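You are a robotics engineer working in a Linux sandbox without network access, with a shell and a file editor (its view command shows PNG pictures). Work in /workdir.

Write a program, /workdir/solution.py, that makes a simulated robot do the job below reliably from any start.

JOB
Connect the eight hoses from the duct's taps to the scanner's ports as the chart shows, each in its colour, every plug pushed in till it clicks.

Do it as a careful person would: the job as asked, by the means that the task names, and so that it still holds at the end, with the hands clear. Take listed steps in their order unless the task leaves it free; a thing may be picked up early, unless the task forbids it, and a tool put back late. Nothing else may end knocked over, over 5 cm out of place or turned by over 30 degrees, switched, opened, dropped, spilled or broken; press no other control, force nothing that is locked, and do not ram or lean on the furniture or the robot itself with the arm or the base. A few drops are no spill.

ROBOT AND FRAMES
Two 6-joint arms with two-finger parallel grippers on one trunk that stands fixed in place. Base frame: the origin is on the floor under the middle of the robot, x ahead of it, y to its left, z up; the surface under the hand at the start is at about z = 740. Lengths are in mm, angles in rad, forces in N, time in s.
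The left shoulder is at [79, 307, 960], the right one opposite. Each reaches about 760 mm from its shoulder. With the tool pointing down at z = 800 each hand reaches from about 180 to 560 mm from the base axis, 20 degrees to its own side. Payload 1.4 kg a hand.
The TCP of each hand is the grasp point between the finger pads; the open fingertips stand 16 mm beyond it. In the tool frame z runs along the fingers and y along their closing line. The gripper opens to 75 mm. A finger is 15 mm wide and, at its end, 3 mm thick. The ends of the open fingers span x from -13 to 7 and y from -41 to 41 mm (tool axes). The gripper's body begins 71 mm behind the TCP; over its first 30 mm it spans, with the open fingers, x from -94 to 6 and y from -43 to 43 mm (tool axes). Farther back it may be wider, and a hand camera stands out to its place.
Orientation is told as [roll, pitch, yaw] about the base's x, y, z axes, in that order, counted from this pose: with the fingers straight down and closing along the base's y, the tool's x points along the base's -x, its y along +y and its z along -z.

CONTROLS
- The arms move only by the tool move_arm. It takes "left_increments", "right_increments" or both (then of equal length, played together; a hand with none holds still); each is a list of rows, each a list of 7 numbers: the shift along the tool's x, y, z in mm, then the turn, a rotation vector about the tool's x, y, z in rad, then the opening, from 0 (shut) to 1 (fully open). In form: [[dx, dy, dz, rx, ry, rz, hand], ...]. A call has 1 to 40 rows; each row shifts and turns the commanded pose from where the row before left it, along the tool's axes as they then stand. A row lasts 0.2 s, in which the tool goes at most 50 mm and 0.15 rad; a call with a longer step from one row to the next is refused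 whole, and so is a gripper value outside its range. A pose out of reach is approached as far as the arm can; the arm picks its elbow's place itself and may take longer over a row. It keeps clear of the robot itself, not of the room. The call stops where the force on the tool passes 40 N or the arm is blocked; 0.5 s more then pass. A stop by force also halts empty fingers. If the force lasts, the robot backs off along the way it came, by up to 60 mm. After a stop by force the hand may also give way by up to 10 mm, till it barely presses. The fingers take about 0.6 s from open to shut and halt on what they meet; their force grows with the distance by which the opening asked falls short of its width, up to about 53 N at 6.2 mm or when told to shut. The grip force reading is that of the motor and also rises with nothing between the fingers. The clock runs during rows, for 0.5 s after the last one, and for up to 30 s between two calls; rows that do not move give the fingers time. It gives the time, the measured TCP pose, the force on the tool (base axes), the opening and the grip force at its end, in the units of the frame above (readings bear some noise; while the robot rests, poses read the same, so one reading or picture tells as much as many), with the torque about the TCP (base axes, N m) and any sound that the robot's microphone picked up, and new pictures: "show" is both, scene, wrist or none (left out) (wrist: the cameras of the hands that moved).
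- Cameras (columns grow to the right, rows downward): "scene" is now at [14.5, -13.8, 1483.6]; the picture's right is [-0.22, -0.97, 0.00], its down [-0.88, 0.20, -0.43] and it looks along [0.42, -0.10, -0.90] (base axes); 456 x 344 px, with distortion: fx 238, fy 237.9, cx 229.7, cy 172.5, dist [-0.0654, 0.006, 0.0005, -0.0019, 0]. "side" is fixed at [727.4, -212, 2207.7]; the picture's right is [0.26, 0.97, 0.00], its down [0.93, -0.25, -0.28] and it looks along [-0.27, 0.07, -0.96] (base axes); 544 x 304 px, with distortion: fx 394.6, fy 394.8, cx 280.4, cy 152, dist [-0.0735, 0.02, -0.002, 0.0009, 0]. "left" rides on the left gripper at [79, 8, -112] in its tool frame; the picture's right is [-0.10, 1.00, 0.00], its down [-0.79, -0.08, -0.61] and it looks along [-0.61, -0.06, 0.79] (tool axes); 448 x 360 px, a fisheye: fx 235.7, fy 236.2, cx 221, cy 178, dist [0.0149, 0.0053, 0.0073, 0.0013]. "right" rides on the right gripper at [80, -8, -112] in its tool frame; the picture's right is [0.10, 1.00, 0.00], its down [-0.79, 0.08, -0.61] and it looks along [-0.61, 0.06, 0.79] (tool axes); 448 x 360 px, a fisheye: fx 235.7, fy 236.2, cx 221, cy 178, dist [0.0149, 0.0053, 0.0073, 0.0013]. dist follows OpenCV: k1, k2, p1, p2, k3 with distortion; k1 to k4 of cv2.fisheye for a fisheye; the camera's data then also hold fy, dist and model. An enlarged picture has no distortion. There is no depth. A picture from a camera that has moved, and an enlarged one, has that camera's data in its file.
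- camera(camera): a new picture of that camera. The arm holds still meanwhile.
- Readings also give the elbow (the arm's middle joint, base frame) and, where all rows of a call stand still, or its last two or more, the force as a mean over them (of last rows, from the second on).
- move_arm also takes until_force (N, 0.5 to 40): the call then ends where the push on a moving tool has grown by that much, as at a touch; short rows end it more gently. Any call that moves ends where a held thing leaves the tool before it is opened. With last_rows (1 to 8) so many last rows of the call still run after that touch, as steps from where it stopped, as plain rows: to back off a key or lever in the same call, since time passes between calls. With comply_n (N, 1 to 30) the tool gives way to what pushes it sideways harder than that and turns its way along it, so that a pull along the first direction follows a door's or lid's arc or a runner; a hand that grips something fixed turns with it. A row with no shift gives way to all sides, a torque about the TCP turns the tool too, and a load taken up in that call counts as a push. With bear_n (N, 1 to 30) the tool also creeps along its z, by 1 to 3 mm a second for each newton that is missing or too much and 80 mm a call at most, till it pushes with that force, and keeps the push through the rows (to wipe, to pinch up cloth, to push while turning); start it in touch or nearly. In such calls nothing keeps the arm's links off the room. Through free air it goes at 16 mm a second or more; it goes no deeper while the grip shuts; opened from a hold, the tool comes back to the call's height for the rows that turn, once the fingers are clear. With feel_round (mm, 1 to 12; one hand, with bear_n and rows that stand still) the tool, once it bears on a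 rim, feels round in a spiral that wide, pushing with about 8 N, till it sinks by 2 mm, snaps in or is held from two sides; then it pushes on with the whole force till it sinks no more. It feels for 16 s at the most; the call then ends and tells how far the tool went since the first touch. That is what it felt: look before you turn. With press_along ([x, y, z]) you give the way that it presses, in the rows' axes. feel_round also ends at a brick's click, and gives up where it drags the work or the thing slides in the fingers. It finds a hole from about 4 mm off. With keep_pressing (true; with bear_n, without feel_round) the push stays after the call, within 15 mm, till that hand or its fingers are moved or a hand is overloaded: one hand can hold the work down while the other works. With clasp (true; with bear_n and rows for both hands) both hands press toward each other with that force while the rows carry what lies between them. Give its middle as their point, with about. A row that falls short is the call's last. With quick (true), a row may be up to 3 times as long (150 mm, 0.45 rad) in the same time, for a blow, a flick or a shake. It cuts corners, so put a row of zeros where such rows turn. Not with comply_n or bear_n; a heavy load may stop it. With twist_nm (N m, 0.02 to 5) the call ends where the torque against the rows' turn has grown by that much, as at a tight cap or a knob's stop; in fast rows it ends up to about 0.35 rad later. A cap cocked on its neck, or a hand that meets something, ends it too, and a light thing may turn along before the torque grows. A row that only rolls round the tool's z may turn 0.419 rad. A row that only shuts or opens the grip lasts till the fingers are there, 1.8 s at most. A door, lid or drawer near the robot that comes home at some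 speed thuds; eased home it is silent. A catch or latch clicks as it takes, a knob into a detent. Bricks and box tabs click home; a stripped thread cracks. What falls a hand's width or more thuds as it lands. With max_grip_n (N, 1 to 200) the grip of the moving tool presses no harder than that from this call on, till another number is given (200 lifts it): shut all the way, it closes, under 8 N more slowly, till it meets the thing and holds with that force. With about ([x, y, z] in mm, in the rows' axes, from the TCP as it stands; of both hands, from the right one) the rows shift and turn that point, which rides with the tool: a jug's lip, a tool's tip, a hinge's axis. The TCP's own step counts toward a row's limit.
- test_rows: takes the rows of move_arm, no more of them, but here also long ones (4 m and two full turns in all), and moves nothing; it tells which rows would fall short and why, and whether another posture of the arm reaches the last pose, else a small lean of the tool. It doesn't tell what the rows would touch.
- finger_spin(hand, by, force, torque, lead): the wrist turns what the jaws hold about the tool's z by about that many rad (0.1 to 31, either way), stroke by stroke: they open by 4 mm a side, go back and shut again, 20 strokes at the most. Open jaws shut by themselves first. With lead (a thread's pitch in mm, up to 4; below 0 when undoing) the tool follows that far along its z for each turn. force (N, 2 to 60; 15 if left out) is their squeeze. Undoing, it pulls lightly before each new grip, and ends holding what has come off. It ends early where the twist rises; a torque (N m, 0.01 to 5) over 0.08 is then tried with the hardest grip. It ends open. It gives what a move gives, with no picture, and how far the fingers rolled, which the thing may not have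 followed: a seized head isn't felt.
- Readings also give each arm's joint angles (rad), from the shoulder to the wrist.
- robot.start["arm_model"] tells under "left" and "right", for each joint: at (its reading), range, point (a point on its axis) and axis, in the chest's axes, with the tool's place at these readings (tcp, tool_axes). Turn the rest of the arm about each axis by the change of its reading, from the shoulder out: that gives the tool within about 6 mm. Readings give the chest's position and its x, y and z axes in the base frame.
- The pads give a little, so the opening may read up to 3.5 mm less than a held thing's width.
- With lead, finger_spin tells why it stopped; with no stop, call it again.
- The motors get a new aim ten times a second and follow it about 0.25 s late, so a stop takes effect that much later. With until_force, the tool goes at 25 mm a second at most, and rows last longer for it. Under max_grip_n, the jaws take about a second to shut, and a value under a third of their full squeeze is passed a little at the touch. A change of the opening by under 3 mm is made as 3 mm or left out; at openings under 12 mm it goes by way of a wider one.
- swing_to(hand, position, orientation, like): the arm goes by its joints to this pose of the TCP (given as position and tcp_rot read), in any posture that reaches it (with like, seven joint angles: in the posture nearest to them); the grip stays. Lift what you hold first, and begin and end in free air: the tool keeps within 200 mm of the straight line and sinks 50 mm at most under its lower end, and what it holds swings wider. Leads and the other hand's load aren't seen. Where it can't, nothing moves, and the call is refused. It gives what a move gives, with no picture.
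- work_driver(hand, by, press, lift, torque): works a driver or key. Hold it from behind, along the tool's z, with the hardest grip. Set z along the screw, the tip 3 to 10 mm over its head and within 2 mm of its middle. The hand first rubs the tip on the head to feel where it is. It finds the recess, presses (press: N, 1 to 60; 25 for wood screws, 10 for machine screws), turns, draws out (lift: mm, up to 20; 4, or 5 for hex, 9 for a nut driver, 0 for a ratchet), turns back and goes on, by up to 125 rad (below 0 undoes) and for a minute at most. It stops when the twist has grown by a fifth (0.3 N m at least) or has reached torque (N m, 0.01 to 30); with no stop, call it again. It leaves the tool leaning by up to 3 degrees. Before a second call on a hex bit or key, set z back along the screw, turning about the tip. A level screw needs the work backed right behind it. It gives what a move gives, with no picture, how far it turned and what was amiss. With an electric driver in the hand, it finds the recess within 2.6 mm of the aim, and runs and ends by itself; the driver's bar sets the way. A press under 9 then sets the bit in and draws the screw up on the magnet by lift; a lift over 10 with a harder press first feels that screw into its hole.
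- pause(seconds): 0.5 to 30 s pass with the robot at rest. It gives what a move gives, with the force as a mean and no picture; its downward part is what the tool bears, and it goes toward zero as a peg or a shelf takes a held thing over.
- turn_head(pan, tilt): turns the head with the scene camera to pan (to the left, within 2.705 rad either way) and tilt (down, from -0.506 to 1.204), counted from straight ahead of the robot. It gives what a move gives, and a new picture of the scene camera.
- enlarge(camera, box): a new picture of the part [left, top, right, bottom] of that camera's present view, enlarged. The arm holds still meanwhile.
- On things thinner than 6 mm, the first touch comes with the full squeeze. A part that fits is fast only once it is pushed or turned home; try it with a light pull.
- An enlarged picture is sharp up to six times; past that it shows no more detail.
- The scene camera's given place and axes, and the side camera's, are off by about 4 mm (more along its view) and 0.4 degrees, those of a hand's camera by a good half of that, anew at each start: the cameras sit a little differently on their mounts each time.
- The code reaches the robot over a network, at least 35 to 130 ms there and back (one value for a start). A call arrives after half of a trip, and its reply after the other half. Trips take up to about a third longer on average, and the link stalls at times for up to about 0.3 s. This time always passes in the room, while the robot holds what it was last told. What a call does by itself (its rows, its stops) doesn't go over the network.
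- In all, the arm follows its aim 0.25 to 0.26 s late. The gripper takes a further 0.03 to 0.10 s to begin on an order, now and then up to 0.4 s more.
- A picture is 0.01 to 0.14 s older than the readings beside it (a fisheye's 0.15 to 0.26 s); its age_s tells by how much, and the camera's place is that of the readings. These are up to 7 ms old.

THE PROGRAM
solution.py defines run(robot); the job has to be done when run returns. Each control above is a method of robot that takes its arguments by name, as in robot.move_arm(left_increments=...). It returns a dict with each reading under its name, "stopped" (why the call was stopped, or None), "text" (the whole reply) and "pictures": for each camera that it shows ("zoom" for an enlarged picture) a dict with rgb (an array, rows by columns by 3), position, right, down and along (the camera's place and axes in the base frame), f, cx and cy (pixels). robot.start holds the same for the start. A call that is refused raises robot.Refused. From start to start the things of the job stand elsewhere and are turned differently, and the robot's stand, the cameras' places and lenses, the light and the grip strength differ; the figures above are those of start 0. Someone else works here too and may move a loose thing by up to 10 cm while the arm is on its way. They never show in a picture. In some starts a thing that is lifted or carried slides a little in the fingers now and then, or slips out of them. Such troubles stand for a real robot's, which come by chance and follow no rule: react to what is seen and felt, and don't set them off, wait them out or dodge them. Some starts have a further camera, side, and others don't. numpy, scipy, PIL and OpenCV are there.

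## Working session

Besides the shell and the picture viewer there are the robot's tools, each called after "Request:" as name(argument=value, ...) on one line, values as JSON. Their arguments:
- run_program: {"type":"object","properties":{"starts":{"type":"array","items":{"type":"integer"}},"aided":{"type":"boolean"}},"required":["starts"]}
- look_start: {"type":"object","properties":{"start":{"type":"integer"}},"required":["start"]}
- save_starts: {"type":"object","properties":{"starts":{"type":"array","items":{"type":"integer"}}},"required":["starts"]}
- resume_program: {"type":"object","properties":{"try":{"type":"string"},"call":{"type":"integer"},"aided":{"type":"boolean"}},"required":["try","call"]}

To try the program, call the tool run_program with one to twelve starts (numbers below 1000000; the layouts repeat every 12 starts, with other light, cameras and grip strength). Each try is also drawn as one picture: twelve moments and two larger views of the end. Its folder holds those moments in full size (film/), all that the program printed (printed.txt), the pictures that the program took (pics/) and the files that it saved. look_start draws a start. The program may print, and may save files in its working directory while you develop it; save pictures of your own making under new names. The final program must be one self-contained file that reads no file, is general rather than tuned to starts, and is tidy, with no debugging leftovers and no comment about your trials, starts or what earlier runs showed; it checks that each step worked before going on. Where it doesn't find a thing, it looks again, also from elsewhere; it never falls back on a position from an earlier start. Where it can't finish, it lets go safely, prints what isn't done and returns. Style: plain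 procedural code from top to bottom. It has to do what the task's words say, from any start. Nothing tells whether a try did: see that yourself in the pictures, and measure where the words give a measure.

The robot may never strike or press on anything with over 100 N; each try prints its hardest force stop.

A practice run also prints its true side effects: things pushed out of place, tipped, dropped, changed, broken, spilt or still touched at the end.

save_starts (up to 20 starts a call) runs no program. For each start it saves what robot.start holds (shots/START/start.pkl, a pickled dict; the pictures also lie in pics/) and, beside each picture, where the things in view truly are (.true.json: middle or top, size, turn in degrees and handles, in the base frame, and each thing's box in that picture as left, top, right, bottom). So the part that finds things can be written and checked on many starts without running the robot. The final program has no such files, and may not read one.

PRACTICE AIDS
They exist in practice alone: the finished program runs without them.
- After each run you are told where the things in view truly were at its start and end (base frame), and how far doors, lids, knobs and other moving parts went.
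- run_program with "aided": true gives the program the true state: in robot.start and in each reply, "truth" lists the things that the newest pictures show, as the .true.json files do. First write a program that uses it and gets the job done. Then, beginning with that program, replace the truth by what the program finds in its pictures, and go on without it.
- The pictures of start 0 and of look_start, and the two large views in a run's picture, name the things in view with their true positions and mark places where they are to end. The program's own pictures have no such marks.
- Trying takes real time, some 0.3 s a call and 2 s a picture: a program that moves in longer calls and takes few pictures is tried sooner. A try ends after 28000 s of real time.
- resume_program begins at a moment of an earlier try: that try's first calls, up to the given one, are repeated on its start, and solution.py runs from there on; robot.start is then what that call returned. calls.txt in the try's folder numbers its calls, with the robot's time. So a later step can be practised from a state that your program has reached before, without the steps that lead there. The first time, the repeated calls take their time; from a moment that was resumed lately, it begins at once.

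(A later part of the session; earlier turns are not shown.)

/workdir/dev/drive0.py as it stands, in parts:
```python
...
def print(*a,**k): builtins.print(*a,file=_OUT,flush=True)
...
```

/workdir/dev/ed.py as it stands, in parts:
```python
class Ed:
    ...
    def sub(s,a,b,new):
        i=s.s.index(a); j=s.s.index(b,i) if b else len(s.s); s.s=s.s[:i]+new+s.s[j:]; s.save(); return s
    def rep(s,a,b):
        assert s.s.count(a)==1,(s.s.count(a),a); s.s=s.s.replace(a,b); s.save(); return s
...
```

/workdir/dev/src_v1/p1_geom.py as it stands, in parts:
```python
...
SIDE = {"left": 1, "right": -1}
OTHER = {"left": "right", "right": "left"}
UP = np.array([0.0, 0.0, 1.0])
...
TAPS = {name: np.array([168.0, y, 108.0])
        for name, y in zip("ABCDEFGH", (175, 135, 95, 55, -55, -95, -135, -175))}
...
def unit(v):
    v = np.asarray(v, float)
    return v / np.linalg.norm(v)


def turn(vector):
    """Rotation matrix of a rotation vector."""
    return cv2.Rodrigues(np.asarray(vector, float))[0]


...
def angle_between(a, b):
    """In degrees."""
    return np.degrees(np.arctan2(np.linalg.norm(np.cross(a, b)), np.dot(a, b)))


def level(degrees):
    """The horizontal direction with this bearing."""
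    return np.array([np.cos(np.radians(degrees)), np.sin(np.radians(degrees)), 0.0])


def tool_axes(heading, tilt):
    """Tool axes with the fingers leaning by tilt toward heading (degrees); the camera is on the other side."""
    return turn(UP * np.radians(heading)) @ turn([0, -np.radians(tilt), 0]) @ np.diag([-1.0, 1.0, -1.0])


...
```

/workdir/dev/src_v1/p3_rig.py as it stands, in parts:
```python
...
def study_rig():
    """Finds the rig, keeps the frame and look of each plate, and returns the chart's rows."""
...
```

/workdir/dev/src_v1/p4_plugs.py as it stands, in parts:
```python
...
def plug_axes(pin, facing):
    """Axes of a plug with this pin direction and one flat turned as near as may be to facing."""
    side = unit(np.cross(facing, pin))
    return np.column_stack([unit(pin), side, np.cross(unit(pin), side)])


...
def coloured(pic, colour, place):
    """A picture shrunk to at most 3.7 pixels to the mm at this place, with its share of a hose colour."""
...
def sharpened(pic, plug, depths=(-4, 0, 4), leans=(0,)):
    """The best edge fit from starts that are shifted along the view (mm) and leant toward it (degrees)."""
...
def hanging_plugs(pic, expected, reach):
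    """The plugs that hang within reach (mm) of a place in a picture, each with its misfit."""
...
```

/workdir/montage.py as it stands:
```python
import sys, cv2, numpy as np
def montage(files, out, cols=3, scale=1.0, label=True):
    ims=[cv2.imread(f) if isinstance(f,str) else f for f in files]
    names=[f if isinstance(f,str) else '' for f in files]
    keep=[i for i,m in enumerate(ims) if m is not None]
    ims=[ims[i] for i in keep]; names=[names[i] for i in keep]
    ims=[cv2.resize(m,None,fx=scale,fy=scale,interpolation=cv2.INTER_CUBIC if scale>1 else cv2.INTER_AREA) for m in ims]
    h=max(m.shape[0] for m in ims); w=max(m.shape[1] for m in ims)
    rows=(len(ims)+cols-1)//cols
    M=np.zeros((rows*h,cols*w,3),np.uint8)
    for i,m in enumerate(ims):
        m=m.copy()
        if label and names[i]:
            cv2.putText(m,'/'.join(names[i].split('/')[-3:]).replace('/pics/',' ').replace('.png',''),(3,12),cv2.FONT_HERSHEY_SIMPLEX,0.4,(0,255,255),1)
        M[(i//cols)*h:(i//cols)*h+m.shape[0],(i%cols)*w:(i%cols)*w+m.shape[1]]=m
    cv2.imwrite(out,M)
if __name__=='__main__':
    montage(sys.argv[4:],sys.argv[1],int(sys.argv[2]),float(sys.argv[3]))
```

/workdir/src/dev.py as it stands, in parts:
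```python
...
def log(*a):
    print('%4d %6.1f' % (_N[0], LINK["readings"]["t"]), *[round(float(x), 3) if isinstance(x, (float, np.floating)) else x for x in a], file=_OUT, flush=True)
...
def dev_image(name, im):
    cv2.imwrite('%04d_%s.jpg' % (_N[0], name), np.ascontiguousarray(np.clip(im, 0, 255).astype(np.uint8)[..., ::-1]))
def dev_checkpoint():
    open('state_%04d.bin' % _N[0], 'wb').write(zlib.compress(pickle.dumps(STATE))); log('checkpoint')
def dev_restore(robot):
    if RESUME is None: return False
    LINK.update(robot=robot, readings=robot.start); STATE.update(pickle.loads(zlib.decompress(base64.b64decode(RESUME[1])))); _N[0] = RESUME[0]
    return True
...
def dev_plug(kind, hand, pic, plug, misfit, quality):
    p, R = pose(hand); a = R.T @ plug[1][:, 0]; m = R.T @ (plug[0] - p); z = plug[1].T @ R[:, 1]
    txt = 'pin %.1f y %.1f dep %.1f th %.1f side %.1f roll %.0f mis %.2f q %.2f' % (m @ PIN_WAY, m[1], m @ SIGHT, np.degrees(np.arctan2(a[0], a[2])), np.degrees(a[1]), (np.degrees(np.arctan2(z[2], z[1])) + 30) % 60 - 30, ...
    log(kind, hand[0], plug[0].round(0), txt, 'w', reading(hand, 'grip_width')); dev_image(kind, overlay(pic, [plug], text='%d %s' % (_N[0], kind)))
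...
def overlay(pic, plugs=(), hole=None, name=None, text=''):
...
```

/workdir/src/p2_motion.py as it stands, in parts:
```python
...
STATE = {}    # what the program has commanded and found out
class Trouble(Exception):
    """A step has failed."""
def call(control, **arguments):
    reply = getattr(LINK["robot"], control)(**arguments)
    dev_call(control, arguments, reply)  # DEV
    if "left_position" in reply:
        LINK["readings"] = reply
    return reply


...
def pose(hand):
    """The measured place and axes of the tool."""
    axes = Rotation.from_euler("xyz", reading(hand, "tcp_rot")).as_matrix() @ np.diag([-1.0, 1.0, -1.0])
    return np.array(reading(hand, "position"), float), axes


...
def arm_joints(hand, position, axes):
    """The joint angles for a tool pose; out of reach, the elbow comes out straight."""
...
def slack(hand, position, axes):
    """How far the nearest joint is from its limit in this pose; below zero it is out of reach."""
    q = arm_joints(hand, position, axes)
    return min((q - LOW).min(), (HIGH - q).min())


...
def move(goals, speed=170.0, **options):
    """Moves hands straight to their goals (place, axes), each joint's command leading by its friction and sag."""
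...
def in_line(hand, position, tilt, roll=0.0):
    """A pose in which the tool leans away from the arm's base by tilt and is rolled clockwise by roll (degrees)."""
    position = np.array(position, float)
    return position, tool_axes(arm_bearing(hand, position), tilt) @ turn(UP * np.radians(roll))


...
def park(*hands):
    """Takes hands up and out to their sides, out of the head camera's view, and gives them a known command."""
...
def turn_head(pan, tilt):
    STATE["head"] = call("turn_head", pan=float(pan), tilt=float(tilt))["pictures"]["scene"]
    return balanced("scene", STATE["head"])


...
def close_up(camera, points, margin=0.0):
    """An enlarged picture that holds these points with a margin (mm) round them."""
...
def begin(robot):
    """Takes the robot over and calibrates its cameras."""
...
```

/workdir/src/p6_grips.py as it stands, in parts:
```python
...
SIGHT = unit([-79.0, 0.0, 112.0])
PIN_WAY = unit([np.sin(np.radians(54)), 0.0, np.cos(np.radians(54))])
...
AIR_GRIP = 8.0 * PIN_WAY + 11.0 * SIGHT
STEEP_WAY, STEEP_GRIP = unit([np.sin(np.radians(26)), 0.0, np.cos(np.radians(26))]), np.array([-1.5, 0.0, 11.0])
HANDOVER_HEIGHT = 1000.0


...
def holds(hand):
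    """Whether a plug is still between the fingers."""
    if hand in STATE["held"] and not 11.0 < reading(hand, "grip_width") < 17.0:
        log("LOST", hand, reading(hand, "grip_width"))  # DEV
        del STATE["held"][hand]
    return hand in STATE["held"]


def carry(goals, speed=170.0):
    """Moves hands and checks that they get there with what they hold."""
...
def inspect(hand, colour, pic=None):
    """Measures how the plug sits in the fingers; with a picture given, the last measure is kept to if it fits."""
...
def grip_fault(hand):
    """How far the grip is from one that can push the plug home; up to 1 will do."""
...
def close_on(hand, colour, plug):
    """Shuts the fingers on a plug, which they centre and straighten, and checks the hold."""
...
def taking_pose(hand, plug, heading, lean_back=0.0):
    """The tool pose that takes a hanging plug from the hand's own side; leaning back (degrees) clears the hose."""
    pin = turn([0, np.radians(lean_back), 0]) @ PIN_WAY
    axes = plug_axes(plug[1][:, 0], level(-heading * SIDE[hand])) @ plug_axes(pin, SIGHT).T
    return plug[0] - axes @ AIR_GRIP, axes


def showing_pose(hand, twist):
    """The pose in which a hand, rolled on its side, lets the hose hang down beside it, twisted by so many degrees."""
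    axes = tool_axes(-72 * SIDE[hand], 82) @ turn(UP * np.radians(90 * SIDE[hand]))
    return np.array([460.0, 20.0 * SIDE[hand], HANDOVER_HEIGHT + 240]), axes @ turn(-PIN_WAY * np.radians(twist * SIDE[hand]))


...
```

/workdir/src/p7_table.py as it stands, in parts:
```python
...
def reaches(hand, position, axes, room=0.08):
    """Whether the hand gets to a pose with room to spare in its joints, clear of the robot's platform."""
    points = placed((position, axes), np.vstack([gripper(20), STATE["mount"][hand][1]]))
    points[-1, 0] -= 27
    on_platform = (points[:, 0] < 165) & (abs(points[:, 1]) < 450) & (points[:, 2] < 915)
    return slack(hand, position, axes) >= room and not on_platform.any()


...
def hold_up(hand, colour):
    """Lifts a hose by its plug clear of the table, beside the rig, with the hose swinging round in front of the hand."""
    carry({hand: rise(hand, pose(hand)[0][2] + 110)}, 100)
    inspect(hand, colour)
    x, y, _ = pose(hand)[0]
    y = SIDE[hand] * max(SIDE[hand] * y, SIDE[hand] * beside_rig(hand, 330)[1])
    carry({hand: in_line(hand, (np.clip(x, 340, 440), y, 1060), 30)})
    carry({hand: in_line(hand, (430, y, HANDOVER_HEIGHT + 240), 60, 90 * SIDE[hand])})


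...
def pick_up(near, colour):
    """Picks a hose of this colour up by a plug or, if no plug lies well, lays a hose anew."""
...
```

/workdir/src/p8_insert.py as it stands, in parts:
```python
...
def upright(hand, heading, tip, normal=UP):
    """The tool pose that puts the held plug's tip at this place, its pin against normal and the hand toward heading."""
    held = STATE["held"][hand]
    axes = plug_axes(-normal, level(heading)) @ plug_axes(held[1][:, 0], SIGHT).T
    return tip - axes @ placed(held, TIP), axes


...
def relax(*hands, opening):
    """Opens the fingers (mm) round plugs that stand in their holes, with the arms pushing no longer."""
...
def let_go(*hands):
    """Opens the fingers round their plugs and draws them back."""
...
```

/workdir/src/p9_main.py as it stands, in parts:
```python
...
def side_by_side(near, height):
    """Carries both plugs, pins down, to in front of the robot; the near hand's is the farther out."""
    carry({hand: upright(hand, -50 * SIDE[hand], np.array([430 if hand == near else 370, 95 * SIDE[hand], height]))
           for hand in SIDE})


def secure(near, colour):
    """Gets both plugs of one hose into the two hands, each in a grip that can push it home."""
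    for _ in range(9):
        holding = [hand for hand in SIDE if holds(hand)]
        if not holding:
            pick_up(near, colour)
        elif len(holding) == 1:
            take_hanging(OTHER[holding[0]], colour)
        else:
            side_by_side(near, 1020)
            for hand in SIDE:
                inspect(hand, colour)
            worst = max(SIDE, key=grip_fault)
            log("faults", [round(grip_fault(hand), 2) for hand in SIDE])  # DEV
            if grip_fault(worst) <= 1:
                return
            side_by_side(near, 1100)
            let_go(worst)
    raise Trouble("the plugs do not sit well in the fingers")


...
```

```bash
cd /workdir; grep -E "swing|HANG|skip" runs/039_start16/out.txt | cut -c1-150; python3 montage.py tmp/m.png 4 0.6 runs/039_start16/*_scene.jpg
```

```text
 104  153.6 swing [395.1   5.5 999.7] [-0.04  0.19 -0.98]
 105  153.6 swing [396.1   4.5 999.7] [-0.04  0.19 -0.98]
 106  153.6 swing [397.1   4.4 999.7] [-0.05  0.2  -0.98]
 107  153.6 swing [399.1   4.4 999.7] [-0.05  0.2  -0.98]
 108  153.6 swing [399.1   4.4 999.7] [-0.04  0.2  -0.98]
 109  153.6 swing [400.1   4.4 999.7] [-0.05  0.22 -0.97]
 110  153.6 swing [400.1   5.4 999.7] [-0.04  0.2  -0.98]
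 111  153.6 swing [399.1   5.4 999.7] [-0.04  0.2  -0.98]
 113  158.7 swing [397.1   5.4 999.7] [-0.05  0.2  -0.98]
 114  158.7 swing [397.1   5.4 999.7] [-0.05  0.2  -0.98]
 115  158.7 swing [397.1   5.4 999.7] [-0.05  0.2  -0.98]
 116  158.7 swing [397.1   5.4 999.7] [-0.05  0.2  -0.98]
 117  158.7 swing [397.1   5.4 999.7] [-0.05  0.2  -0.98]
 118  158.7 swing [397.1   5.4 999.7] [-0.05  0.2  -0.98]
 119  158.7 swing [397.1   5.4 999.7] [-0.05  0.2  -0.98]
 120  158.7 swing [397.1   5.4 999.7] [-0.05  0.2  -0.98]
 122  163.9 swing [397.1   5.4 999.7] [-0.05  0.2  -0.98]
 123  163.9 swing [397.1   5.4 999.7] [-0.05  0.2  -0.98]
 124  163.9 swing [397.1   5.4 999.7] [-0.05  0.2  -0.98]
 125  163.9 swing [397.1   5.4 999.7] [-0.05  0.2  -0.98]
 126  163.9 swing [397.1   5.4 999.7] [-0.05  0.2  -0.98]
 127  163.9 swing [397.1   5.4 999.7] [-0.05  0.2  -0.98]
 128  163.9 swing [397.1   5.4 999.7] [-0.05  0.2  -0.98]
 129  163.9 swing [397.1   5.4 999.7] [-0.05  0.2  -0.98]
 135  172.6 HANG 162 5 -90 [  57.   31. -259.] [0. 0. 0.] [  6. -10.]
 142  179.1 HANG 200 0 -90 [  59.   31. -265.] [0. 0. 0.] [  6. -10.]
 149  185.2 HANG 180 -25 -90 [  37.   36. -291.] [0. 1. 0.] [  5. -11.]
 156  191.1 HANG 165 -45 -90 [  13.   36. -303.] [0. 0. 0.] [  5. -12.]
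 163  198.9 HANG 200 0 -45 [  60.    4. -282.] [1. 2. 0.] [ 7. -9.]
 170  207.5 HANG 180 0 -135 [  54.   57. -235.] [2. 3. 0.] [  7. -10.]
 177  214.6 HANG 180 30 -90 [  71.   36. -230.] [0. 0. 0.] [ 6. -9.]
 184  221.3 HANG 180 30 -135 [  55.   59. -200.] [2. 5. 0.] [ 8. -7.]
 191  227.8 HANG 150 30 180 [  33.   64. -170.] [2. 1. 0.] [10. -4.]
 198  234.3 HANG 120 30 135 [  12.   52. -139.] [0. 0. 0.] [11.  2.]
 205  240.9 HANG 120 30 90 none
 212  247.0 HANG 120 0 90 none
 219  252.9 HANG 120 -25 90 none
 226  258.6 HANG 115 -45 90 none
 227  258.6 skip 80 0 45
 233  265.9 HANG 100 0 135 [  41.   47. -159.] [0. 0. 0.] [12. -1.]
```

View /workdir/tmp/m.png

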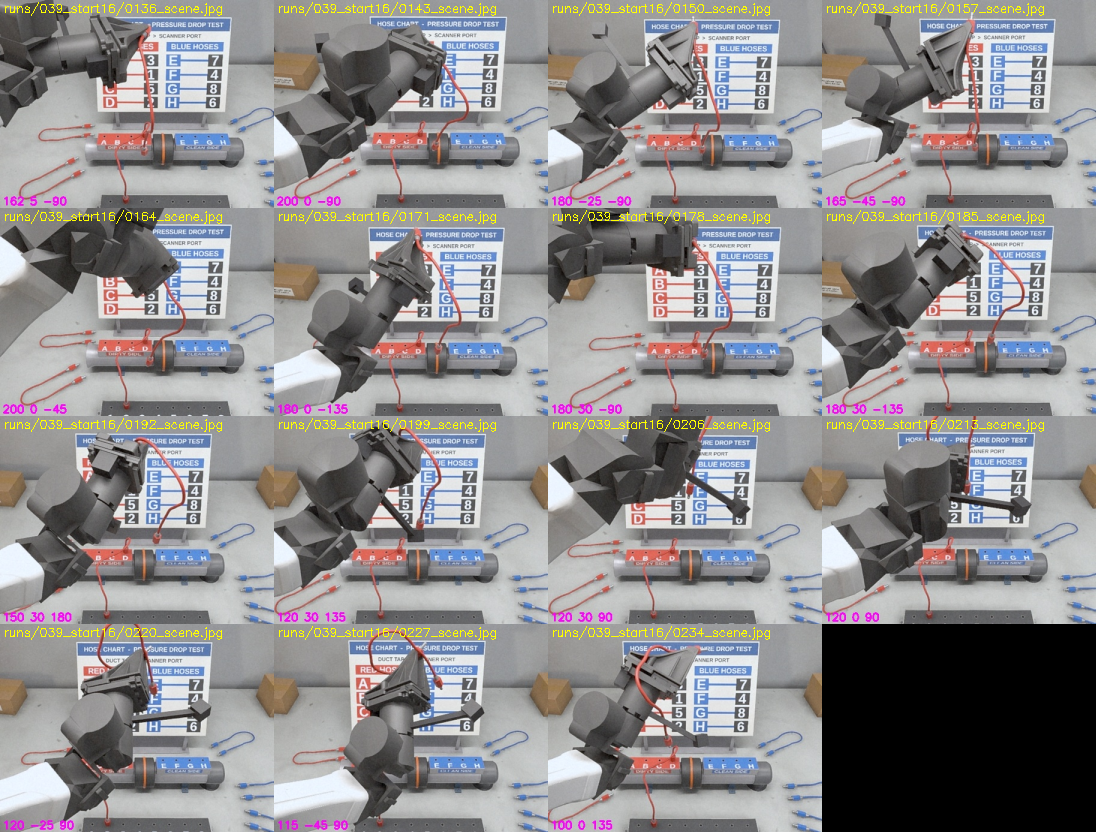

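```bash
cd /workdir && grep -B2 -A2 "LOST" runs/037_start16/out.txt runs/037_start8/out.txt | cut -c6-200 | grep -v "^$" | head -70; grep -n -E "^ *(492|493|566|567) " runs/037_start16/calls.txt | cut -c1-300; ls runs/037_start16/pics | tail -5
```

```text
037_start16/out.txt- 345  518.1 hanging l [395.  -5. 984.] pin 6.4 y 6.0 dep 16.2 th 60.1 side -0.9 roll 9 mis 0.02 q 0.84 w 74.9
037_start16/out.txt- 347  520.3 hanging l [391.   1. 982.] pin 8.7 y -1.9 dep 5.5 th 37.4 side -17.4 roll -1 mis 0.15 q 0.58 w 74.9
037_start16/out.txt: 348  522.5 LOST left 0.0
037_start16/out.txt- 348  522.5 TROUBLE the fingers did not close on the plug
037_start16/out.txt- 350  525.2 ====== ('E', '7', 'blue')
037_start16/out.txt- 489  726.9 hanging l [432. -22. 978.] pin 11.9 y -1.0 dep 18.2 th 55.8 side -0.0 roll 28 mis 0.04 q 0.84 w 74.5
037_start16/out.txt- 491  729.1 hanging l [428. -19. 975.] pin 8.9 y -0.5 dep 5.7 th 62.5 side 0.7 roll 30 mis 0.04 q 0.91 w 74.5
037_start16/out.txt: 492  731.8 LOST left 28.4
037_start16/out.txt- 492  731.8 TROUBLE the fingers did not close on the plug
037_start16/out.txt- 494  734.5 ====== ('E', '7', 'blue')
037_start16/out.txt- 563  823.8 hanging l [ 406.   12. 1012.] pin 6.9 y -2.2 dep 22.4 th 53.9 side -0.1 roll 22 mis 0.03 q 0.86 w 74.5
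037_start16/out.txt- 565  826.2 hanging l [ 404.    8. 1014.] pin 7.6 y -3.7 dep 11.2 th 59.7 side -0.2 roll 20 mis 0.02 q 0.83 w 74.5
037_start16/out.txt: 566  828.8 LOST left 30.2
037_start16/out.txt- 566  828.8 TROUBLE the fingers did not close on the plug
037_start16/out.txt- 568  831.4 ====== ('E', '7', 'blue')
037_start16/out.txt- 581  849.1 hanging l [446. -31. 986.] pin 8.2 y 7.5 dep 27.9 th 54.5 side 0.7 roll -12 mis 0.07 q 0.87 w 74.9
037_start16/out.txt- 583  851.3 hanging l [448. -33. 984.] pin 10.3 y 0.8 dep 13.6 th 61.3 side -2.6 roll -17 mis 0.06 q 0.86 w 74.9
037_start16/out.txt: 584  853.8 LOST left 28.1
037_start16/out.txt- 584  853.8 TROUBLE the fingers did not close on the plug
037_start16/out.txt- 586  857.0 ====== ('E', '7', 'blue')
037_start16/out.txt- 618  898.7 hanging l [ 401.   18. 1009.] pin 8.7 y 1.4 dep 17.8 th 55.9 side -1.3 roll -10 mis 0.04 q 0.88 w 74.5
037_start16/out.txt- 620  900.9 hanging l [ 408.   20. 1009.] pin 9.1 y 5.3 dep 11.3 th 58.9 side 0.9 roll -14 mis 0.03 q 0.84 w 74.5
037_start16/out.txt: 621  903.5 LOST left 30.2
037_start16/out.txt- 621  903.5 TROUBLE the fingers did not close on the plug
037_start16/out.txt- 624  906.5   !! move_arm ['stopped in row 15 (left hand): the held thing left the tool; the commanded pose is now the measured one']
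037_start8/out.txt- 536  753.2 hanging l [415. -16. 996.] pin 8.7 y 1.1 dep 15.3 th 57.3 side 0.1 roll -21 mis 0.07 q 0.85 w 75.0
037_start8/out.txt- 538  755.4 hanging l [412. -14. 997.] pin 9.5 y -0.3 dep 5.9 th 61.5 side -0.4 roll -23 mis 0.05 q 0.88 w 75.0
037_start8/out.txt: 539  758.0 LOST left 30.0
037_start8/out.txt- 539  758.0 TROUBLE the fingers did not close on the plug
037_start8/out.txt- 541  760.5 ====== ('E', '7', 'blue')
037_start8/out.txt- 566  793.7 hanging l [ 380.   16. 1022.] pin 10.2 y 1.9 dep 32.5 th 58.9 side -3.2 roll 7 mis 0.04 q 0.83 w 74.8
037_start8/out.txt- 568  796.1 hanging l [ 380.   15. 1021.] pin 6.6 y 1.4 dep 13.2 th 34.8 side -9.5 roll -29 mis 0.09 q 0.60 w 74.8
037_start8/out.txt: 569  798.2 LOST left 0.0
037_start8/out.txt- 569  798.2 TROUBLE the fingers did not close on the plug
037_start8/out.txt- 571  800.5 ====== ('E', '7', 'blue')
037_start8/out.txt- 582  814.8 hanging l [ 425.  -13. 1000.] pin 6.0 y 15.4 dep 20.4 th 50.6 side 4.2 roll -6 mis 0.08 q 0.78 w 74.6
037_start8/out.txt- 584  817.3 hanging l [426. -11. 999.] pin 9.7 y 1.4 dep 7.8 th 60.8 side -2.7 roll -14 mis 0.03 q 0.83 w 74.6
037_start8/out.txt: 585  819.2 LOST left 31.5
037_start8/out.txt- 585  819.2 TROUBLE the fingers did not close on the plug
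037_start8/out.txt- 587  821.7 ====== ('E', '7', 'blue')
037_start8/out.txt- 616  860.4 hanging l [ 380.   18. 1026.] pin 1.9 y -1.4 dep -5.0 th 65.7 side 25.1 roll -28 mis 0.15 q 0.64 w 74.9
037_start8/out.txt- 618  864.0 hanging l [ 379.   18. 1023.] pin 8.9 y -0.9 dep 9.1 th 61.7 side -9.6 roll 13 mis 0.10 q 0.59 w 74.9
037_start8/out.txt: 619  866.2 LOST left 0.0
037_start8/out.txt- 619  866.2 TROUBLE the fingers did not close on the plug
037_start8/out.txt- 621  868.5 ====== ('E', '7', 'blue')
037_start8/out.txt- 689  964.2 hanging l [419. -19. 998.] pin 7.9 y 1.4 dep 25.3 th 53.8 side 0.3 roll -21 mis 0.10 q 0.86 w 74.6
037_start8/out.txt- 691  966.5 hanging l [ 423.  -20. 1000.] pin 9.6 y 1.0 dep 14.0 th 59.3 side 0.2 roll -22 mis 0.05 q 0.89 w 74.6
037_start8/out.txt: 692  968.9 LOST left 32.5
037_start8/out.txt- 692  968.9 TROUBLE the fingers did not close on the plug
037_start8/out.txt- 695  971.4   !! move_arm ['stopped in row 13 (right hand): the arm was blocked; the commanded pose is now the measured one']
492:492 731.8 s move_arm
493:493 732.9 s move_arm
566:566 828.8 s move_arm
567:567 830.0 s move_arm
669_zoom.png
676_scene.json
676_scene.png
677_zoom.json
677_zoom.png
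```

```bash
cd /workdir && cat > dev/o18.py <<'EOF'
import sys; sys.path.insert(0,'/workdir/dev')
import numpy as np, glob
src='\n'.join(open(p).read() for p in sorted(glob.glob('/workdir/src/p[0-9]_*.py')))
exec(src)
np.set_printoptions(precision=2,suppress=True,linewidth=200)
def show(hand,turned,place):
    axes = tool_axes((turned-72) * SIDE[hand], 82) @ turn(UP * np.radians(90 * SIDE[hand]))
    off = turn(UP*np.radians((162+turned)*SIDE[hand])) @ np.array([70,55*SIDE[hand],-275.])
    return np.array(place,float)-off, axes
for place in ((400,0,1005),(380,-20,1005),(420,-20,1005)):
  print(place)
  for t in (-15,0,40,73,88,100):
    tool=show('left',t,place); print('  turned',t,tool[0].round(),round(slack('left',*tool),2),arm_joints('left',*tool))
for P in ((400,0,1000),(370,-30,980),(430,30,1040),(440,-50,980),(360,40,1030)):
  for heading in (68,55,40):
    out=[]
    for d in range(0,360,45):
        pin=unit(-UP+0.25*level(d))
        pos,ax=taking_pose('right',(np.array(P,float),plug_axes(pin,level(0))),heading,1)
        out.append(min(slack('right',pos-s*ax@SIGHT,ax) for s in (0,60)))
    print(P,heading,np.array(out))
EOF
python3 dev/o18.py
```

```text
(400, 0, 1005)
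  turned -15 [ 489.    8. 1280.] 0.15 [-0.33  0.34  0.74  0.61 -1.16 -1.9 ]
  turned 0 [ 484.   31. 1280.] 0.31 [-0.36  0.11  1.06  0.38 -0.88 -1.74]
  turned 40 [ 444.   77. 1280.] 0.49 [-0.66 -0.18  1.37  0.28  0.1  -1.56]
  turned 73 [ 395.   89. 1280.] 0.54 [-0.98 -0.05  1.22  0.42  0.99 -1.36]
  turned 88 [ 372.   85. 1280.] 0.22 [-1.07  0.16  0.9   0.84  1.31 -1.02]
  turned 100 [ 355.   77. 1280.] -0.8 [-1.1   0.73  0.    2.33  1.43  0.16]
(380, -20, 1005)
  turned -15 [ 469.  -12. 1280.] 0.2 [-0.4   0.27  0.85  0.53 -1.1  -1.85]
  turned 0 [ 464.   11. 1280.] 0.33 [-0.44  0.07  1.12  0.35 -0.81 -1.72]
  turned 40 [ 424.   57. 1280.] 0.51 [-0.76 -0.18  1.37  0.29  0.2  -1.54]
  turned 73 [ 375.   69. 1280.] 0.46 [-1.07 -0.02  1.18  0.47  1.07 -1.31]
  turned 88 [ 352.   65. 1280.] 0.16 [-1.15  0.28  0.7   1.12  1.37 -0.81]
  turned 100 [ 335.   57. 1280.] -1.16 [-1.17  0.79  0.    2.69  1.4   0.58]
(420, -20, 1005)
  turned -15 [ 509.  -12. 1280.] 0.17 [-0.36  0.47  0.55  0.65 -1.14 -1.88]
  turned 0 [ 504.   11. 1280.] 0.32 [-0.4   0.22  0.94  0.38 -0.85 -1.73]
  turned 40 [ 464.   57. 1280.] 0.5 [-0.67 -0.07  1.28  0.27  0.11 -1.55]
  turned 73 [ 415.   69. 1280.] 0.56 [-0.97  0.05  1.12  0.41  0.97 -1.36]
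  turned 88 [ 392.   65. 1280.] 0.24 [-1.05  0.27  0.78  0.81  1.29 -1.06]
  turned 100 [ 375.   57. 1280.] -0.63 [-1.08  0.75  0.    2.16  1.43  0.01]
(400, 0, 1000) 68 [0.8  0.71 0.75 0.73 0.83 0.7  0.83 1.02]
(400, 0, 1000) 55 [0.68 0.59 0.67 0.9  0.96 0.83 0.96 0.9 ]
(400, 0, 1000) 40 [0.62 0.55 0.65 0.89 0.98 0.87 1.02 0.84]
(370, -30, 980) 68 [0.62 0.53 0.59 0.69 0.8  0.76 0.88 0.83]
(370, -30, 980) 55 [0.5  0.41 0.49 0.72 0.97 0.88 0.95 0.71]
(370, -30, 980) 40 [0.44 0.37 0.47 0.7  0.93 0.93 0.9  0.65]
(430, 30, 1040) 68 [1.07 0.9  0.8  0.77 0.7  0.52 0.66 0.98]
(430, 30, 1040) 55 [0.95 0.85 0.93 1.02 0.81 0.65 0.8  1.12]
(430, 30, 1040) 40 [0.88 0.81 0.92 1.14 0.82 0.69 0.87 1.12]
(440, -50, 980) 68 [0.83 0.68 0.59 0.61 0.74 0.65 0.83 1.02]
(440, -50, 980) 55 [0.66 0.6  0.7  0.83 0.94 0.84 1.01 0.86]
(440, -50, 980) 40 [0.56 0.51 0.62 0.87 1.02 0.95 1.01 0.75]
(360, 40, 1030) 68 [0.86 0.73 0.77 0.87 0.85 0.66 0.76 1.04]
(360, 40, 1030) 55 [0.77 0.66 0.72 0.95 0.91 0.74 0.85 1.02]
(360, 40, 1030) 40 [0.75 0.66 0.75 0.98 0.87 0.73 0.86 1.  ]
```

```bash
cd /workdir && cat > dev/o18.py <<'EOF'
import sys; sys.path.insert(0,'/workdir/dev')
import numpy as np, glob
src='\n'.join(open(p).read() for p in sorted(glob.glob('/workdir/src/p[0-9]_*.py')))
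exec(src)
np.set_printoptions(precision=2,suppress=True,linewidth=200)
def show(hand,turned,place):
    axes = tool_axes((turned-72) * SIDE[hand], 82) @ turn(UP * np.radians(90 * SIDE[hand]))
    off = turn(UP*np.radians((162+turned)*SIDE[hand])) @ np.array([70,55*SIDE[hand],-275.])
    return np.array(place,float)-off, axes
def worst(P,heading):
    out=[]
    for dp in ((0,0,0),(30,0,-20),(-30,0,-20),(0,-40,-20),(0,40,25),(-30,-40,25),(30,40,25)):
      for d in range(0,360,45):
        pin=unit(-UP+0.22*level(d))
        pos,ax=taking_pose('right',(np.array(P,float)+dp,plug_axes(pin,level(0))),heading,1)
        out.append(min(slack('right',pos-s*ax@SIGHT,ax) for s in (0,60)))
    pos,ax=taking_pose('right',(np.array(P,float),plug_axes(-UP,level(0))),heading,1)
    return round(min(out),2), round(min(slack('right',pos-140*ax@SIGHT+UP*h,ax) for h in (-50,0,70)),2)
for P in ((400,0,1005),(350,0,1005),(320,0,1005),(350,40,1005),(350,-40,1005),(400,40,1005),(300,40,1005)):
    print(P,[(h,worst(P,h)) for h in (85,95,105,115)],[(t,round(slack('left',*show('left',t,P)),2)) for t in (-15,-22,-30)])
print()
for P in ((400,0,1005),(440,0,1005),(440,-40,1005),(480,0,1005),(480,-40,1005),(440,40,1005)):
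    print(P,[(h,worst(P,h)) for h in (35,25,15,5)],[(t,round(slack('left',*show('left',t,P)),2)) for t in (80,88,95)])
EOF
python3 dev/o18.py | sed 's/np.float64//g'
```

```text
(400, 0, 1005) [(85, ((0.27), (0.23))), (95, ((-0.16), (-0.12))), (105, ((-0.43), (-0.69))), (115, ((-0.77), (-0.81)))] [(-15, (0.15)), (-22, (-0.0)), (-30, (-0.36))]
(350, 0, 1005) [(85, ((0.34), (0.27))), (95, ((0.12), (-0.02))), (105, ((-0.24), (-0.36))), (115, ((-0.59), (-0.84)))] [(-15, (0.19)), (-22, (0.06)), (-30, (-0.22))]
(320, 0, 1005) [(85, ((0.37), (0.28))), (95, ((0.17), (0.01))), (105, ((-0.06), (-0.28))), (115, ((-0.56), (-0.61)))] [(-15, (0.21)), (-22, (0.1)), (-30, (-0.14))]
(350, 40, 1005) [(85, ((0.45), (0.45))), (95, ((0.21), (0.16))), (105, ((-0.3), (-0.2))), (115, ((-0.49), (-0.73)))] [(-15, (0.08)), (-22, (-0.12)), (-30, (-0.64))]
(350, -40, 1005) [(85, ((0.2), (0.06))), (95, ((-0.02), (-0.21))), (105, ((-0.28), (-0.51))), (115, ((-0.72), (-0.94)))] [(-15, (0.25)), (-22, (0.16)), (-30, (-0.01))]
(400, 40, 1005) [(85, ((0.17), (0.4))), (95, ((-0.15), (0.04))), (105, ((-0.33), (-0.56))), (115, ((-0.67), (-0.7)))] [(-15, (0.04)), (-22, (-0.21)), (-30, (-0.84))]
(300, 40, 1005) [(85, ((0.52), (0.49))), (95, ((0.34), (0.24))), (105, ((0.1), (-0.06))), (115, ((-0.36), (-0.4)))] [(-15, (0.13)), (-22, (-0.03)), (-30, (-0.43))]

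(400, 0, 1005) [(35, ((0.47), (0.51))), (25, ((0.5), (0.59))), (15, ((0.57), (0.67))), (5, ((0.37), (0.45)))] [(80, (0.38)), (88, (0.22)), (95, (-0.11))]
(440, 0, 1005) [(35, ((0.56), (0.58))), (25, ((0.59), (0.63))), (15, ((0.53), (0.76))), (5, ((0.32), (0.59)))] [(80, (0.48)), (88, (0.31)), (95, (0.18))]
(440, -40, 1005) [(35, ((0.49), (0.51))), (25, ((0.51), (0.54))), (15, ((0.56), (0.64))), (5, ((0.52), (0.63)))] [(80, (0.42)), (88, (0.26)), (95, (-0.15))]
(480, 0, 1005) [(35, ((0.42), (0.67))), (25, ((0.37), (0.71))), (15, ((0.21), (0.81))), (5, ((-0.15), (0.69)))] [(80, (0.56)), (88, (0.38)), (95, (0.25))]
(480, -40, 1005) [(35, ((0.59), (0.6))), (25, ((0.61), (0.62))), (15, ((0.55), (0.7))), (5, ((0.4), (0.74)))] [(80, (0.5)), (88, (0.33)), (95, (-0.15))]
(440, 40, 1005) [(35, ((0.44), (0.66))), (25, ((0.35), (0.75))), (15, ((0.09), (0.76))), (5, ((-0.15), (0.53)))] [(80, (0.55)), (88, (0.37)), (95, (0.23))]
```

```bash
cd /workdir && cat dev/ed.py && python3 - <<'EOF'
exec(open('/workdir/dev/ed.py').read())
e=Ed('p6_grips.py')
e.rep("HANDOVER_HEIGHT = 1000.0\n","""# Ways to hand a hose over: how far the holding hand is turned, the taking hand's heading (both in degrees),
# and how far ahead of the robot the free plug hangs.
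HANDOVERS = ((-15, 90, 345), (80, 30, 430), (0, 68, 400), (45, 50, 410))
HANGING_HEIGHT, SHOWING_HEIGHT = 1005.0, 1280.0
""")
e.sub("def showing_pose(",None,'''def showing_pose(hand, turned, ahead):
    """The pose in which a hand, rolled on its side, lets the free plug hang about so far ahead of the robot."""
    axes = tool_axes((turned - 72) * SIDE[hand], 82) @ turn(UP * np.radians(90 * SIDE[hand]))
    return (ahead, 0, SHOWING_HEIGHT) + 90 * level((turned + 20) * SIDE[hand]), axes


def find_hanging(hand, colour, expected, reach):
    pic = close_up(hand, expected, 0.75 * reach + 28)
    found = hanging_plugs(coloured(pic, colour, expected), expected, reach)
    if not found:
        return None
    plug, misfit = min(found, key=lambda fit: fit[1] + np.linalg.norm(fit[0][0] - expected) / 2000)
    quality = 0  # DEV
    if reach < 50:
        plug, quality = sharpened(pic, plug, leans=(-8, 8))
    dev_plug("hanging", hand, pic, plug, misfit, quality)  # DEV
    return plug


def spot_hanging(hand, colour, turned, heading, ahead):
    """Has the other hand show its hose, lets the swinging die down and finds the free plug from a distance."""
    expected = np.array([ahead, 0.0, HANGING_HEIGHT])
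    STATE["opening"][hand] = 1.0
    for shift in (0 * UP, -40 * UP, 70 * UP):
        position, axes = taking_pose(hand, (expected + shift, plug_axes(-UP, level(0))), heading)
        carry({OTHER[hand]: showing_pose(OTHER[hand], turned, ahead), hand: (position - 140 * axes @ SIGHT, axes)})
        call("pause", seconds=4)
        plug = find_hanging(hand, colour, expected, 130)
        if plug is not None:
            log("  hangs at", (plug[0] - expected).round(), turned, heading)  # DEV
            return plug[0], plug_axes(-UP, level(0))
    raise Trouble("the hanging plug is not in view")


def close_in(hand, colour, plug, heading, choosy):
    """Brings the open fingers round a hanging plug and returns its frame; None if the hose keeps it away from them.

    A pin that slants away from the hand shows that the hose bulges toward it; a choosy hand then gives up at once.
    """
    lean_back = 0.0
    for standoff in (60, 24, 0, 0, 0, 0, 0, 0):
        position, axes = taking_pose(hand, plug, heading, lean_back)
        if not reaches(hand, position, axes, 0.02):
            return None
        STATE["opening"][hand] = 1.0 if standoff > 30 else 42 / 75
        carry({hand: (position - standoff * axes @ SIGHT, axes)}, 100 if standoff else 60)
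        expected = plug[0]
        plug = find_hanging(hand, colour, expected, 25 + standoff / 3) or find_hanging(hand, colour, expected, 70)
        if plug is None or (choosy and standoff and plug[1][:, 0] @ level(-heading * SIDE[hand]) > 0.15):
            return None
        off, pin = pose(hand)[1].T @ (plug[0] - pose(hand)[0]) - AIR_GRIP, pose(hand)[1].T @ plug[1][:, 0]
        if standoff:
            continue
        if abs(off @ PIN_WAY) < 2.6 and -6 < off @ SIGHT < 3.5 and abs(off[1]) < 7 and angle_between(pin, PIN_WAY) < 7.5:
            return plug
        if off @ SIGHT > 24:
            return None
        if off @ SIGHT >= 3.5:
            lean_back = min(lean_back + 2, 6)
        call("pause", seconds=1.5)
    return None


def take_hanging(hand, colour):
    """Takes the plug that hangs under the other hand; if the hose's bend is in the way, it is met from another side."""
    for turned, heading, ahead in HANDOVERS:
        plug = spot_hanging(hand, colour, turned, heading, ahead)
        plug = close_in(hand, colour, plug, heading, choosy=turned == HANDOVERS[0][0])
        if plug is not None:
            close_on(hand, colour, plug)
            return inspect(hand, colour)
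        position, axes = pose(hand)
        carry({hand: (position - 80 * unit(axes @ SIGHT * (1, 1, 0)), axes)})
    raise Trouble("the hanging plug does not come between the fingers")
''')
e=Ed('p7_table.py')
e.rep("(430, y, HANDOVER_HEIGHT + 240)","(430, y, SHOWING_HEIGHT - 10)")
e=Ed('p9_main.py')
e.rep("""            side_by_side(near, 1100)
            let_go(worst)
""","""            turned, _, ahead = HANDOVERS[0]
            carry({OTHER[worst]: showing_pose(OTHER[worst], turned, ahead),
                   worst: upright(worst, -75 * SIDE[worst], np.array([ahead, 15 * SIDE[worst], HANGING_HEIGHT]))})
            let_go(worst)
""")
EOF
cat > dev/e27.py <<'EOF'
# handovers only: each hose is handed back and forth three times, then dropped off the table
def run(robot):
    if not dev_restore(robot):
        begin(robot); park(*SIDE)
        STATE["chart"] = sorted(study_rig(), key=lambda row: (row[2] != "red", abs(TAPS[row[0]][1])))
    for near,colour in (('left','red'),('right','blue'),('left','red'),('right','blue')):
        log("======", (near[0],colour[0])); dev_checkpoint()
        try:
            for k in range(3):
                if not STATE['held']: pick_up(near,colour)
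            worst=OTHER[near]
            for k in range(3):
                take_hanging(worst,colour)
                side_by_side(near,1020)
                for hand in SIDE: inspect(hand,colour)
                log("faults", [round(grip_fault(hand), 2) for hand in SIDE])
                worst=OTHER[worst]
                turned, _, ahead = HANDOVERS[0]
                carry({OTHER[worst]: showing_pose(OTHER[worst], turned, ahead),
                   worst: upright(worst, -75 * SIDE[worst], np.array([ahead, 15 * SIDE[worst], HANGING_HEIGHT]))})
                let_go(worst)
        except Trouble as trouble:
            log("TROUBLE", trouble)
            turn_head(0,0.75); dev_image('scene',overlay(close_up('scene',np.array([400,0,1100.]),250)))
        keep=[h for h in SIDE if holds(h)][:1]
        for h in SIDE:
            if h not in keep: relax(h,opening=40)
        for h in keep:
            park(OTHER[h])
            move({h:in_line(h,(430,330*SIDE[h],1270),60,90*SIDE[h])}); move({h:in_line(h,(-150,720*SIDE[h],1000),20)}); relax(h,opening=60)
EOF
python3 dev/build.py dev/e27.py
```

```text
class Ed:
    def __init__(s,f): s.f='/workdir/src/'+f; s.s=open(s.f).read()
    def sub(s,a,b,new):
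        i=s.s.index(a); j=s.s.index(b,i) if b else len(s.s); s.s=s.s[:i]+new+s.s[j:]; s.save(); return s
    def rep(s,a,b):
        assert s.s.count(a)==1,(s.s.count(a),a); s.s=s.s.replace(a,b); s.save(); return s
    def save(s): open(s.f,'w').write(s.s)
1729 lines
```

Request:
run_program(starts=[16,8], aided=true)

```text
start 16: the program ran to its end; ended at 791 s after 428 calls; force stops 0; side effects: red test hose a on the floor; red test hose b on the floor; red test hose a on the floor; red test hose b on the floor; blue test hose a on the floor; blue test hose b on the floor; picture: runs/040_start16/film.png
truly, at the start (base frame, mm): red test hose middle [457.0, 271.0, 745.0]; red hose plug middle [406.0, 182.0, 747.0], turned 162.0 degrees; red hose plug middle [446.0, 168.0, 747.0], turned 163.0 degrees; red test hose middle [298.0, 310.0, 744.0]; red hose plug middle [279.0, 209.0, 747.0], turned -179.0 degrees; red hose plug middle [321.0, 210.0, 747.0], turned -179.0 degrees; red test hose middle [499.0, 329.0, 744.0]; red hose plug middle [488.0, 227.0, 747.0], turned -174.0 degrees; red hose plug middle [532.0, 232.0, 747.0], turned -173.0 degrees; red test hose middle [646.0, 301.0, 744.0]; red hose plug middle [637.0, 199.0, 747.0], turned -173.0 degrees; red hose plug middle [679.0, 204.0, 747.0], turned -173.0 degrees; blue test hose middle [276.0, -393.0, 744.0]; blue hose plug middle [312.0, -297.0, 747.0], turned -32.0 degrees; blue hose plug middle [348.0, -319.0, 747.0], turned -32.0 degrees; blue test hose middle [389.0, -457.0, 744.0]
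truly, at the end (base frame, mm): red test hose middle [-190.0, -872.0, 18.0]; red hose plug middle [-278.0, -833.0, 8.0], turned 84.0 degrees; red hose plug middle [-197.0, -780.0, 8.0], turned -32.0 degrees; red test hose middle [-156.0, -787.0, 16.0]; red hose plug middle [-88.0, -845.0, 7.0], turned -154.0 degrees; red hose plug middle [-74.0, -733.0, 8.0], turned -52.0 degrees; red test hose middle [464.0, 307.0, 744.0]; red hose plug middle [493.0, 206.0, 747.0], turned -152.0 degrees; red hose plug middle [538.0, 234.0, 747.0], turned -148.0 degrees; red test hose middle [646.0, 301.0, 744.0]; red hose plug middle [637.0, 199.0, 747.0], turned -173.0 degrees; red hose plug middle [679.0, 204.0, 747.0], turned -173.0 degrees; blue test hose middle [-95.0, 802.0, 8.0]; blue hose plug middle [-190.0, 741.0, 10.0], turned -37.0 degrees; blue hose plug middle [-48.0, 695.0, 9.0], turned 37.0 degrees; blue test hose middle [-100.0, 794.0, 10.0]

start 8: the program crashed; ended at 137 s after 82 calls; force stops 0; side effects: red test hose a is still touched; red test hose is still touched; picture: runs/040_start8/film.png
truly, at the start (base frame, mm): red test hose middle [343.0, 269.0, 744.0]; red hose plug middle [354.0, 166.0, 747.0], turned -161.0 degrees; red hose plug middle [394.0, 180.0, 747.0], turned -162.0 degrees; red test hose middle [275.0, 331.0, 744.0]; red hose plug middle [233.0, 238.0, 747.0], turned 167.0 degrees; red hose plug middle [272.0, 227.0, 747.0], turned 169.0 degrees; red test hose middle [425.0, 356.0, 744.0]; red hose plug middle [390.0, 259.0, 747.0], turned 172.0 degrees; red hose plug middle [432.0, 254.0, 747.0], turned 172.0 degrees; red test hose middle [530.0, 309.0, 744.0]; red hose plug middle [538.0, 206.0,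 747.0], turned -163.0 degrees; red hose plug middle [578.0, 218.0, 747.0], turned -163.0 degrees; blue test hose middle [189.0, -433.0, 744.0]; blue hose plug middle [189.0, -331.0, 747.0], turned -12.0 degrees; blue hose plug middle [230.0, -339.0, 747.0], turned -12.0 degrees; blue test hose middle [293.0, -434.0, 744.0]
truly, at the end (base frame, mm): red test hose middle [343.0, 269.0, 744.0]; red hose plug middle [354.0, 166.0, 747.0], turned -161.0 degrees; red hose plug middle [394.0, 180.0, 747.0], turned -162.0 degrees; red test hose middle [275.0, 331.0, 744.0]; red hose plug middle [233.0, 238.0, 747.0], turned 167.0 degrees; red hose plug middle [272.0, 227.0, 747.0], turned 169.0 degrees; red test hose middle [411.0, -3.0, 1200.0]; red hose plug middle [477.0, -21.0, 1295.0], turned 110.0 degrees; red hose plug middle [389.0, -19.0, 1045.0], turned -99.0 degrees; red test hose middle [530.0, 309.0, 744.0]; red hose plug middle [538.0, 206.0, 747.0], turned -163.0 degrees; red hose plug middle [578.0, 218.0, 747.0], turned -163.0 degrees; blue test hose middle [189.0, -433.0, 744.0]; blue hose plug middle [189.0, -331.0, 747.0], turned -12.0 degrees; blue hose plug middle [230.0, -339.0, 747.0], turned -12.0 degrees; blue test hose middle [293.0, -434.0, 744.0]
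Traceback (most recent call last):
  File "solution.py", line 1711, in run
    take_hanging(worst,colour)
    ~~~~~~~~~~~~^^^^^^^^^^^^^^
  File "solution.py", line 988, in take_hanging
    plug = close_in(hand, colour, plug, heading, choosy=turned == HANDOVERS[0][0])
  File "solution.py", line 966, in close_in
    carry({hand: (position - standoff * axes @ SIGHT, axes)}, 100 if standoff else 60)
    ~~~~~^^^^^^^^^^^^^^^^^^^^^^^^^^^^^^^^^^^^^^^^^^^^^^^^^^^^^^^^^^^^^^^^^^^^^^^^^^^^^
  File "solution.py", line 871, in carry
    if move(goals, speed)["stopped"]:
       ~~~~^^^^^^^^^^^^^^
  File "solution.py", line 265, in move
    reply = play(aims, **options)
  File "solution.py", line 236, in play
    reply = call("move_arm", **{f"{hand}_increments": rows[hand][first:first + 40] for hand in aims}, **options)
  File "solution.py", line 154, in call
    reply = getattr(LINK["robot"], control)(**arguments)
Refused: row 1 steps farther than a row can; nothing moved
```

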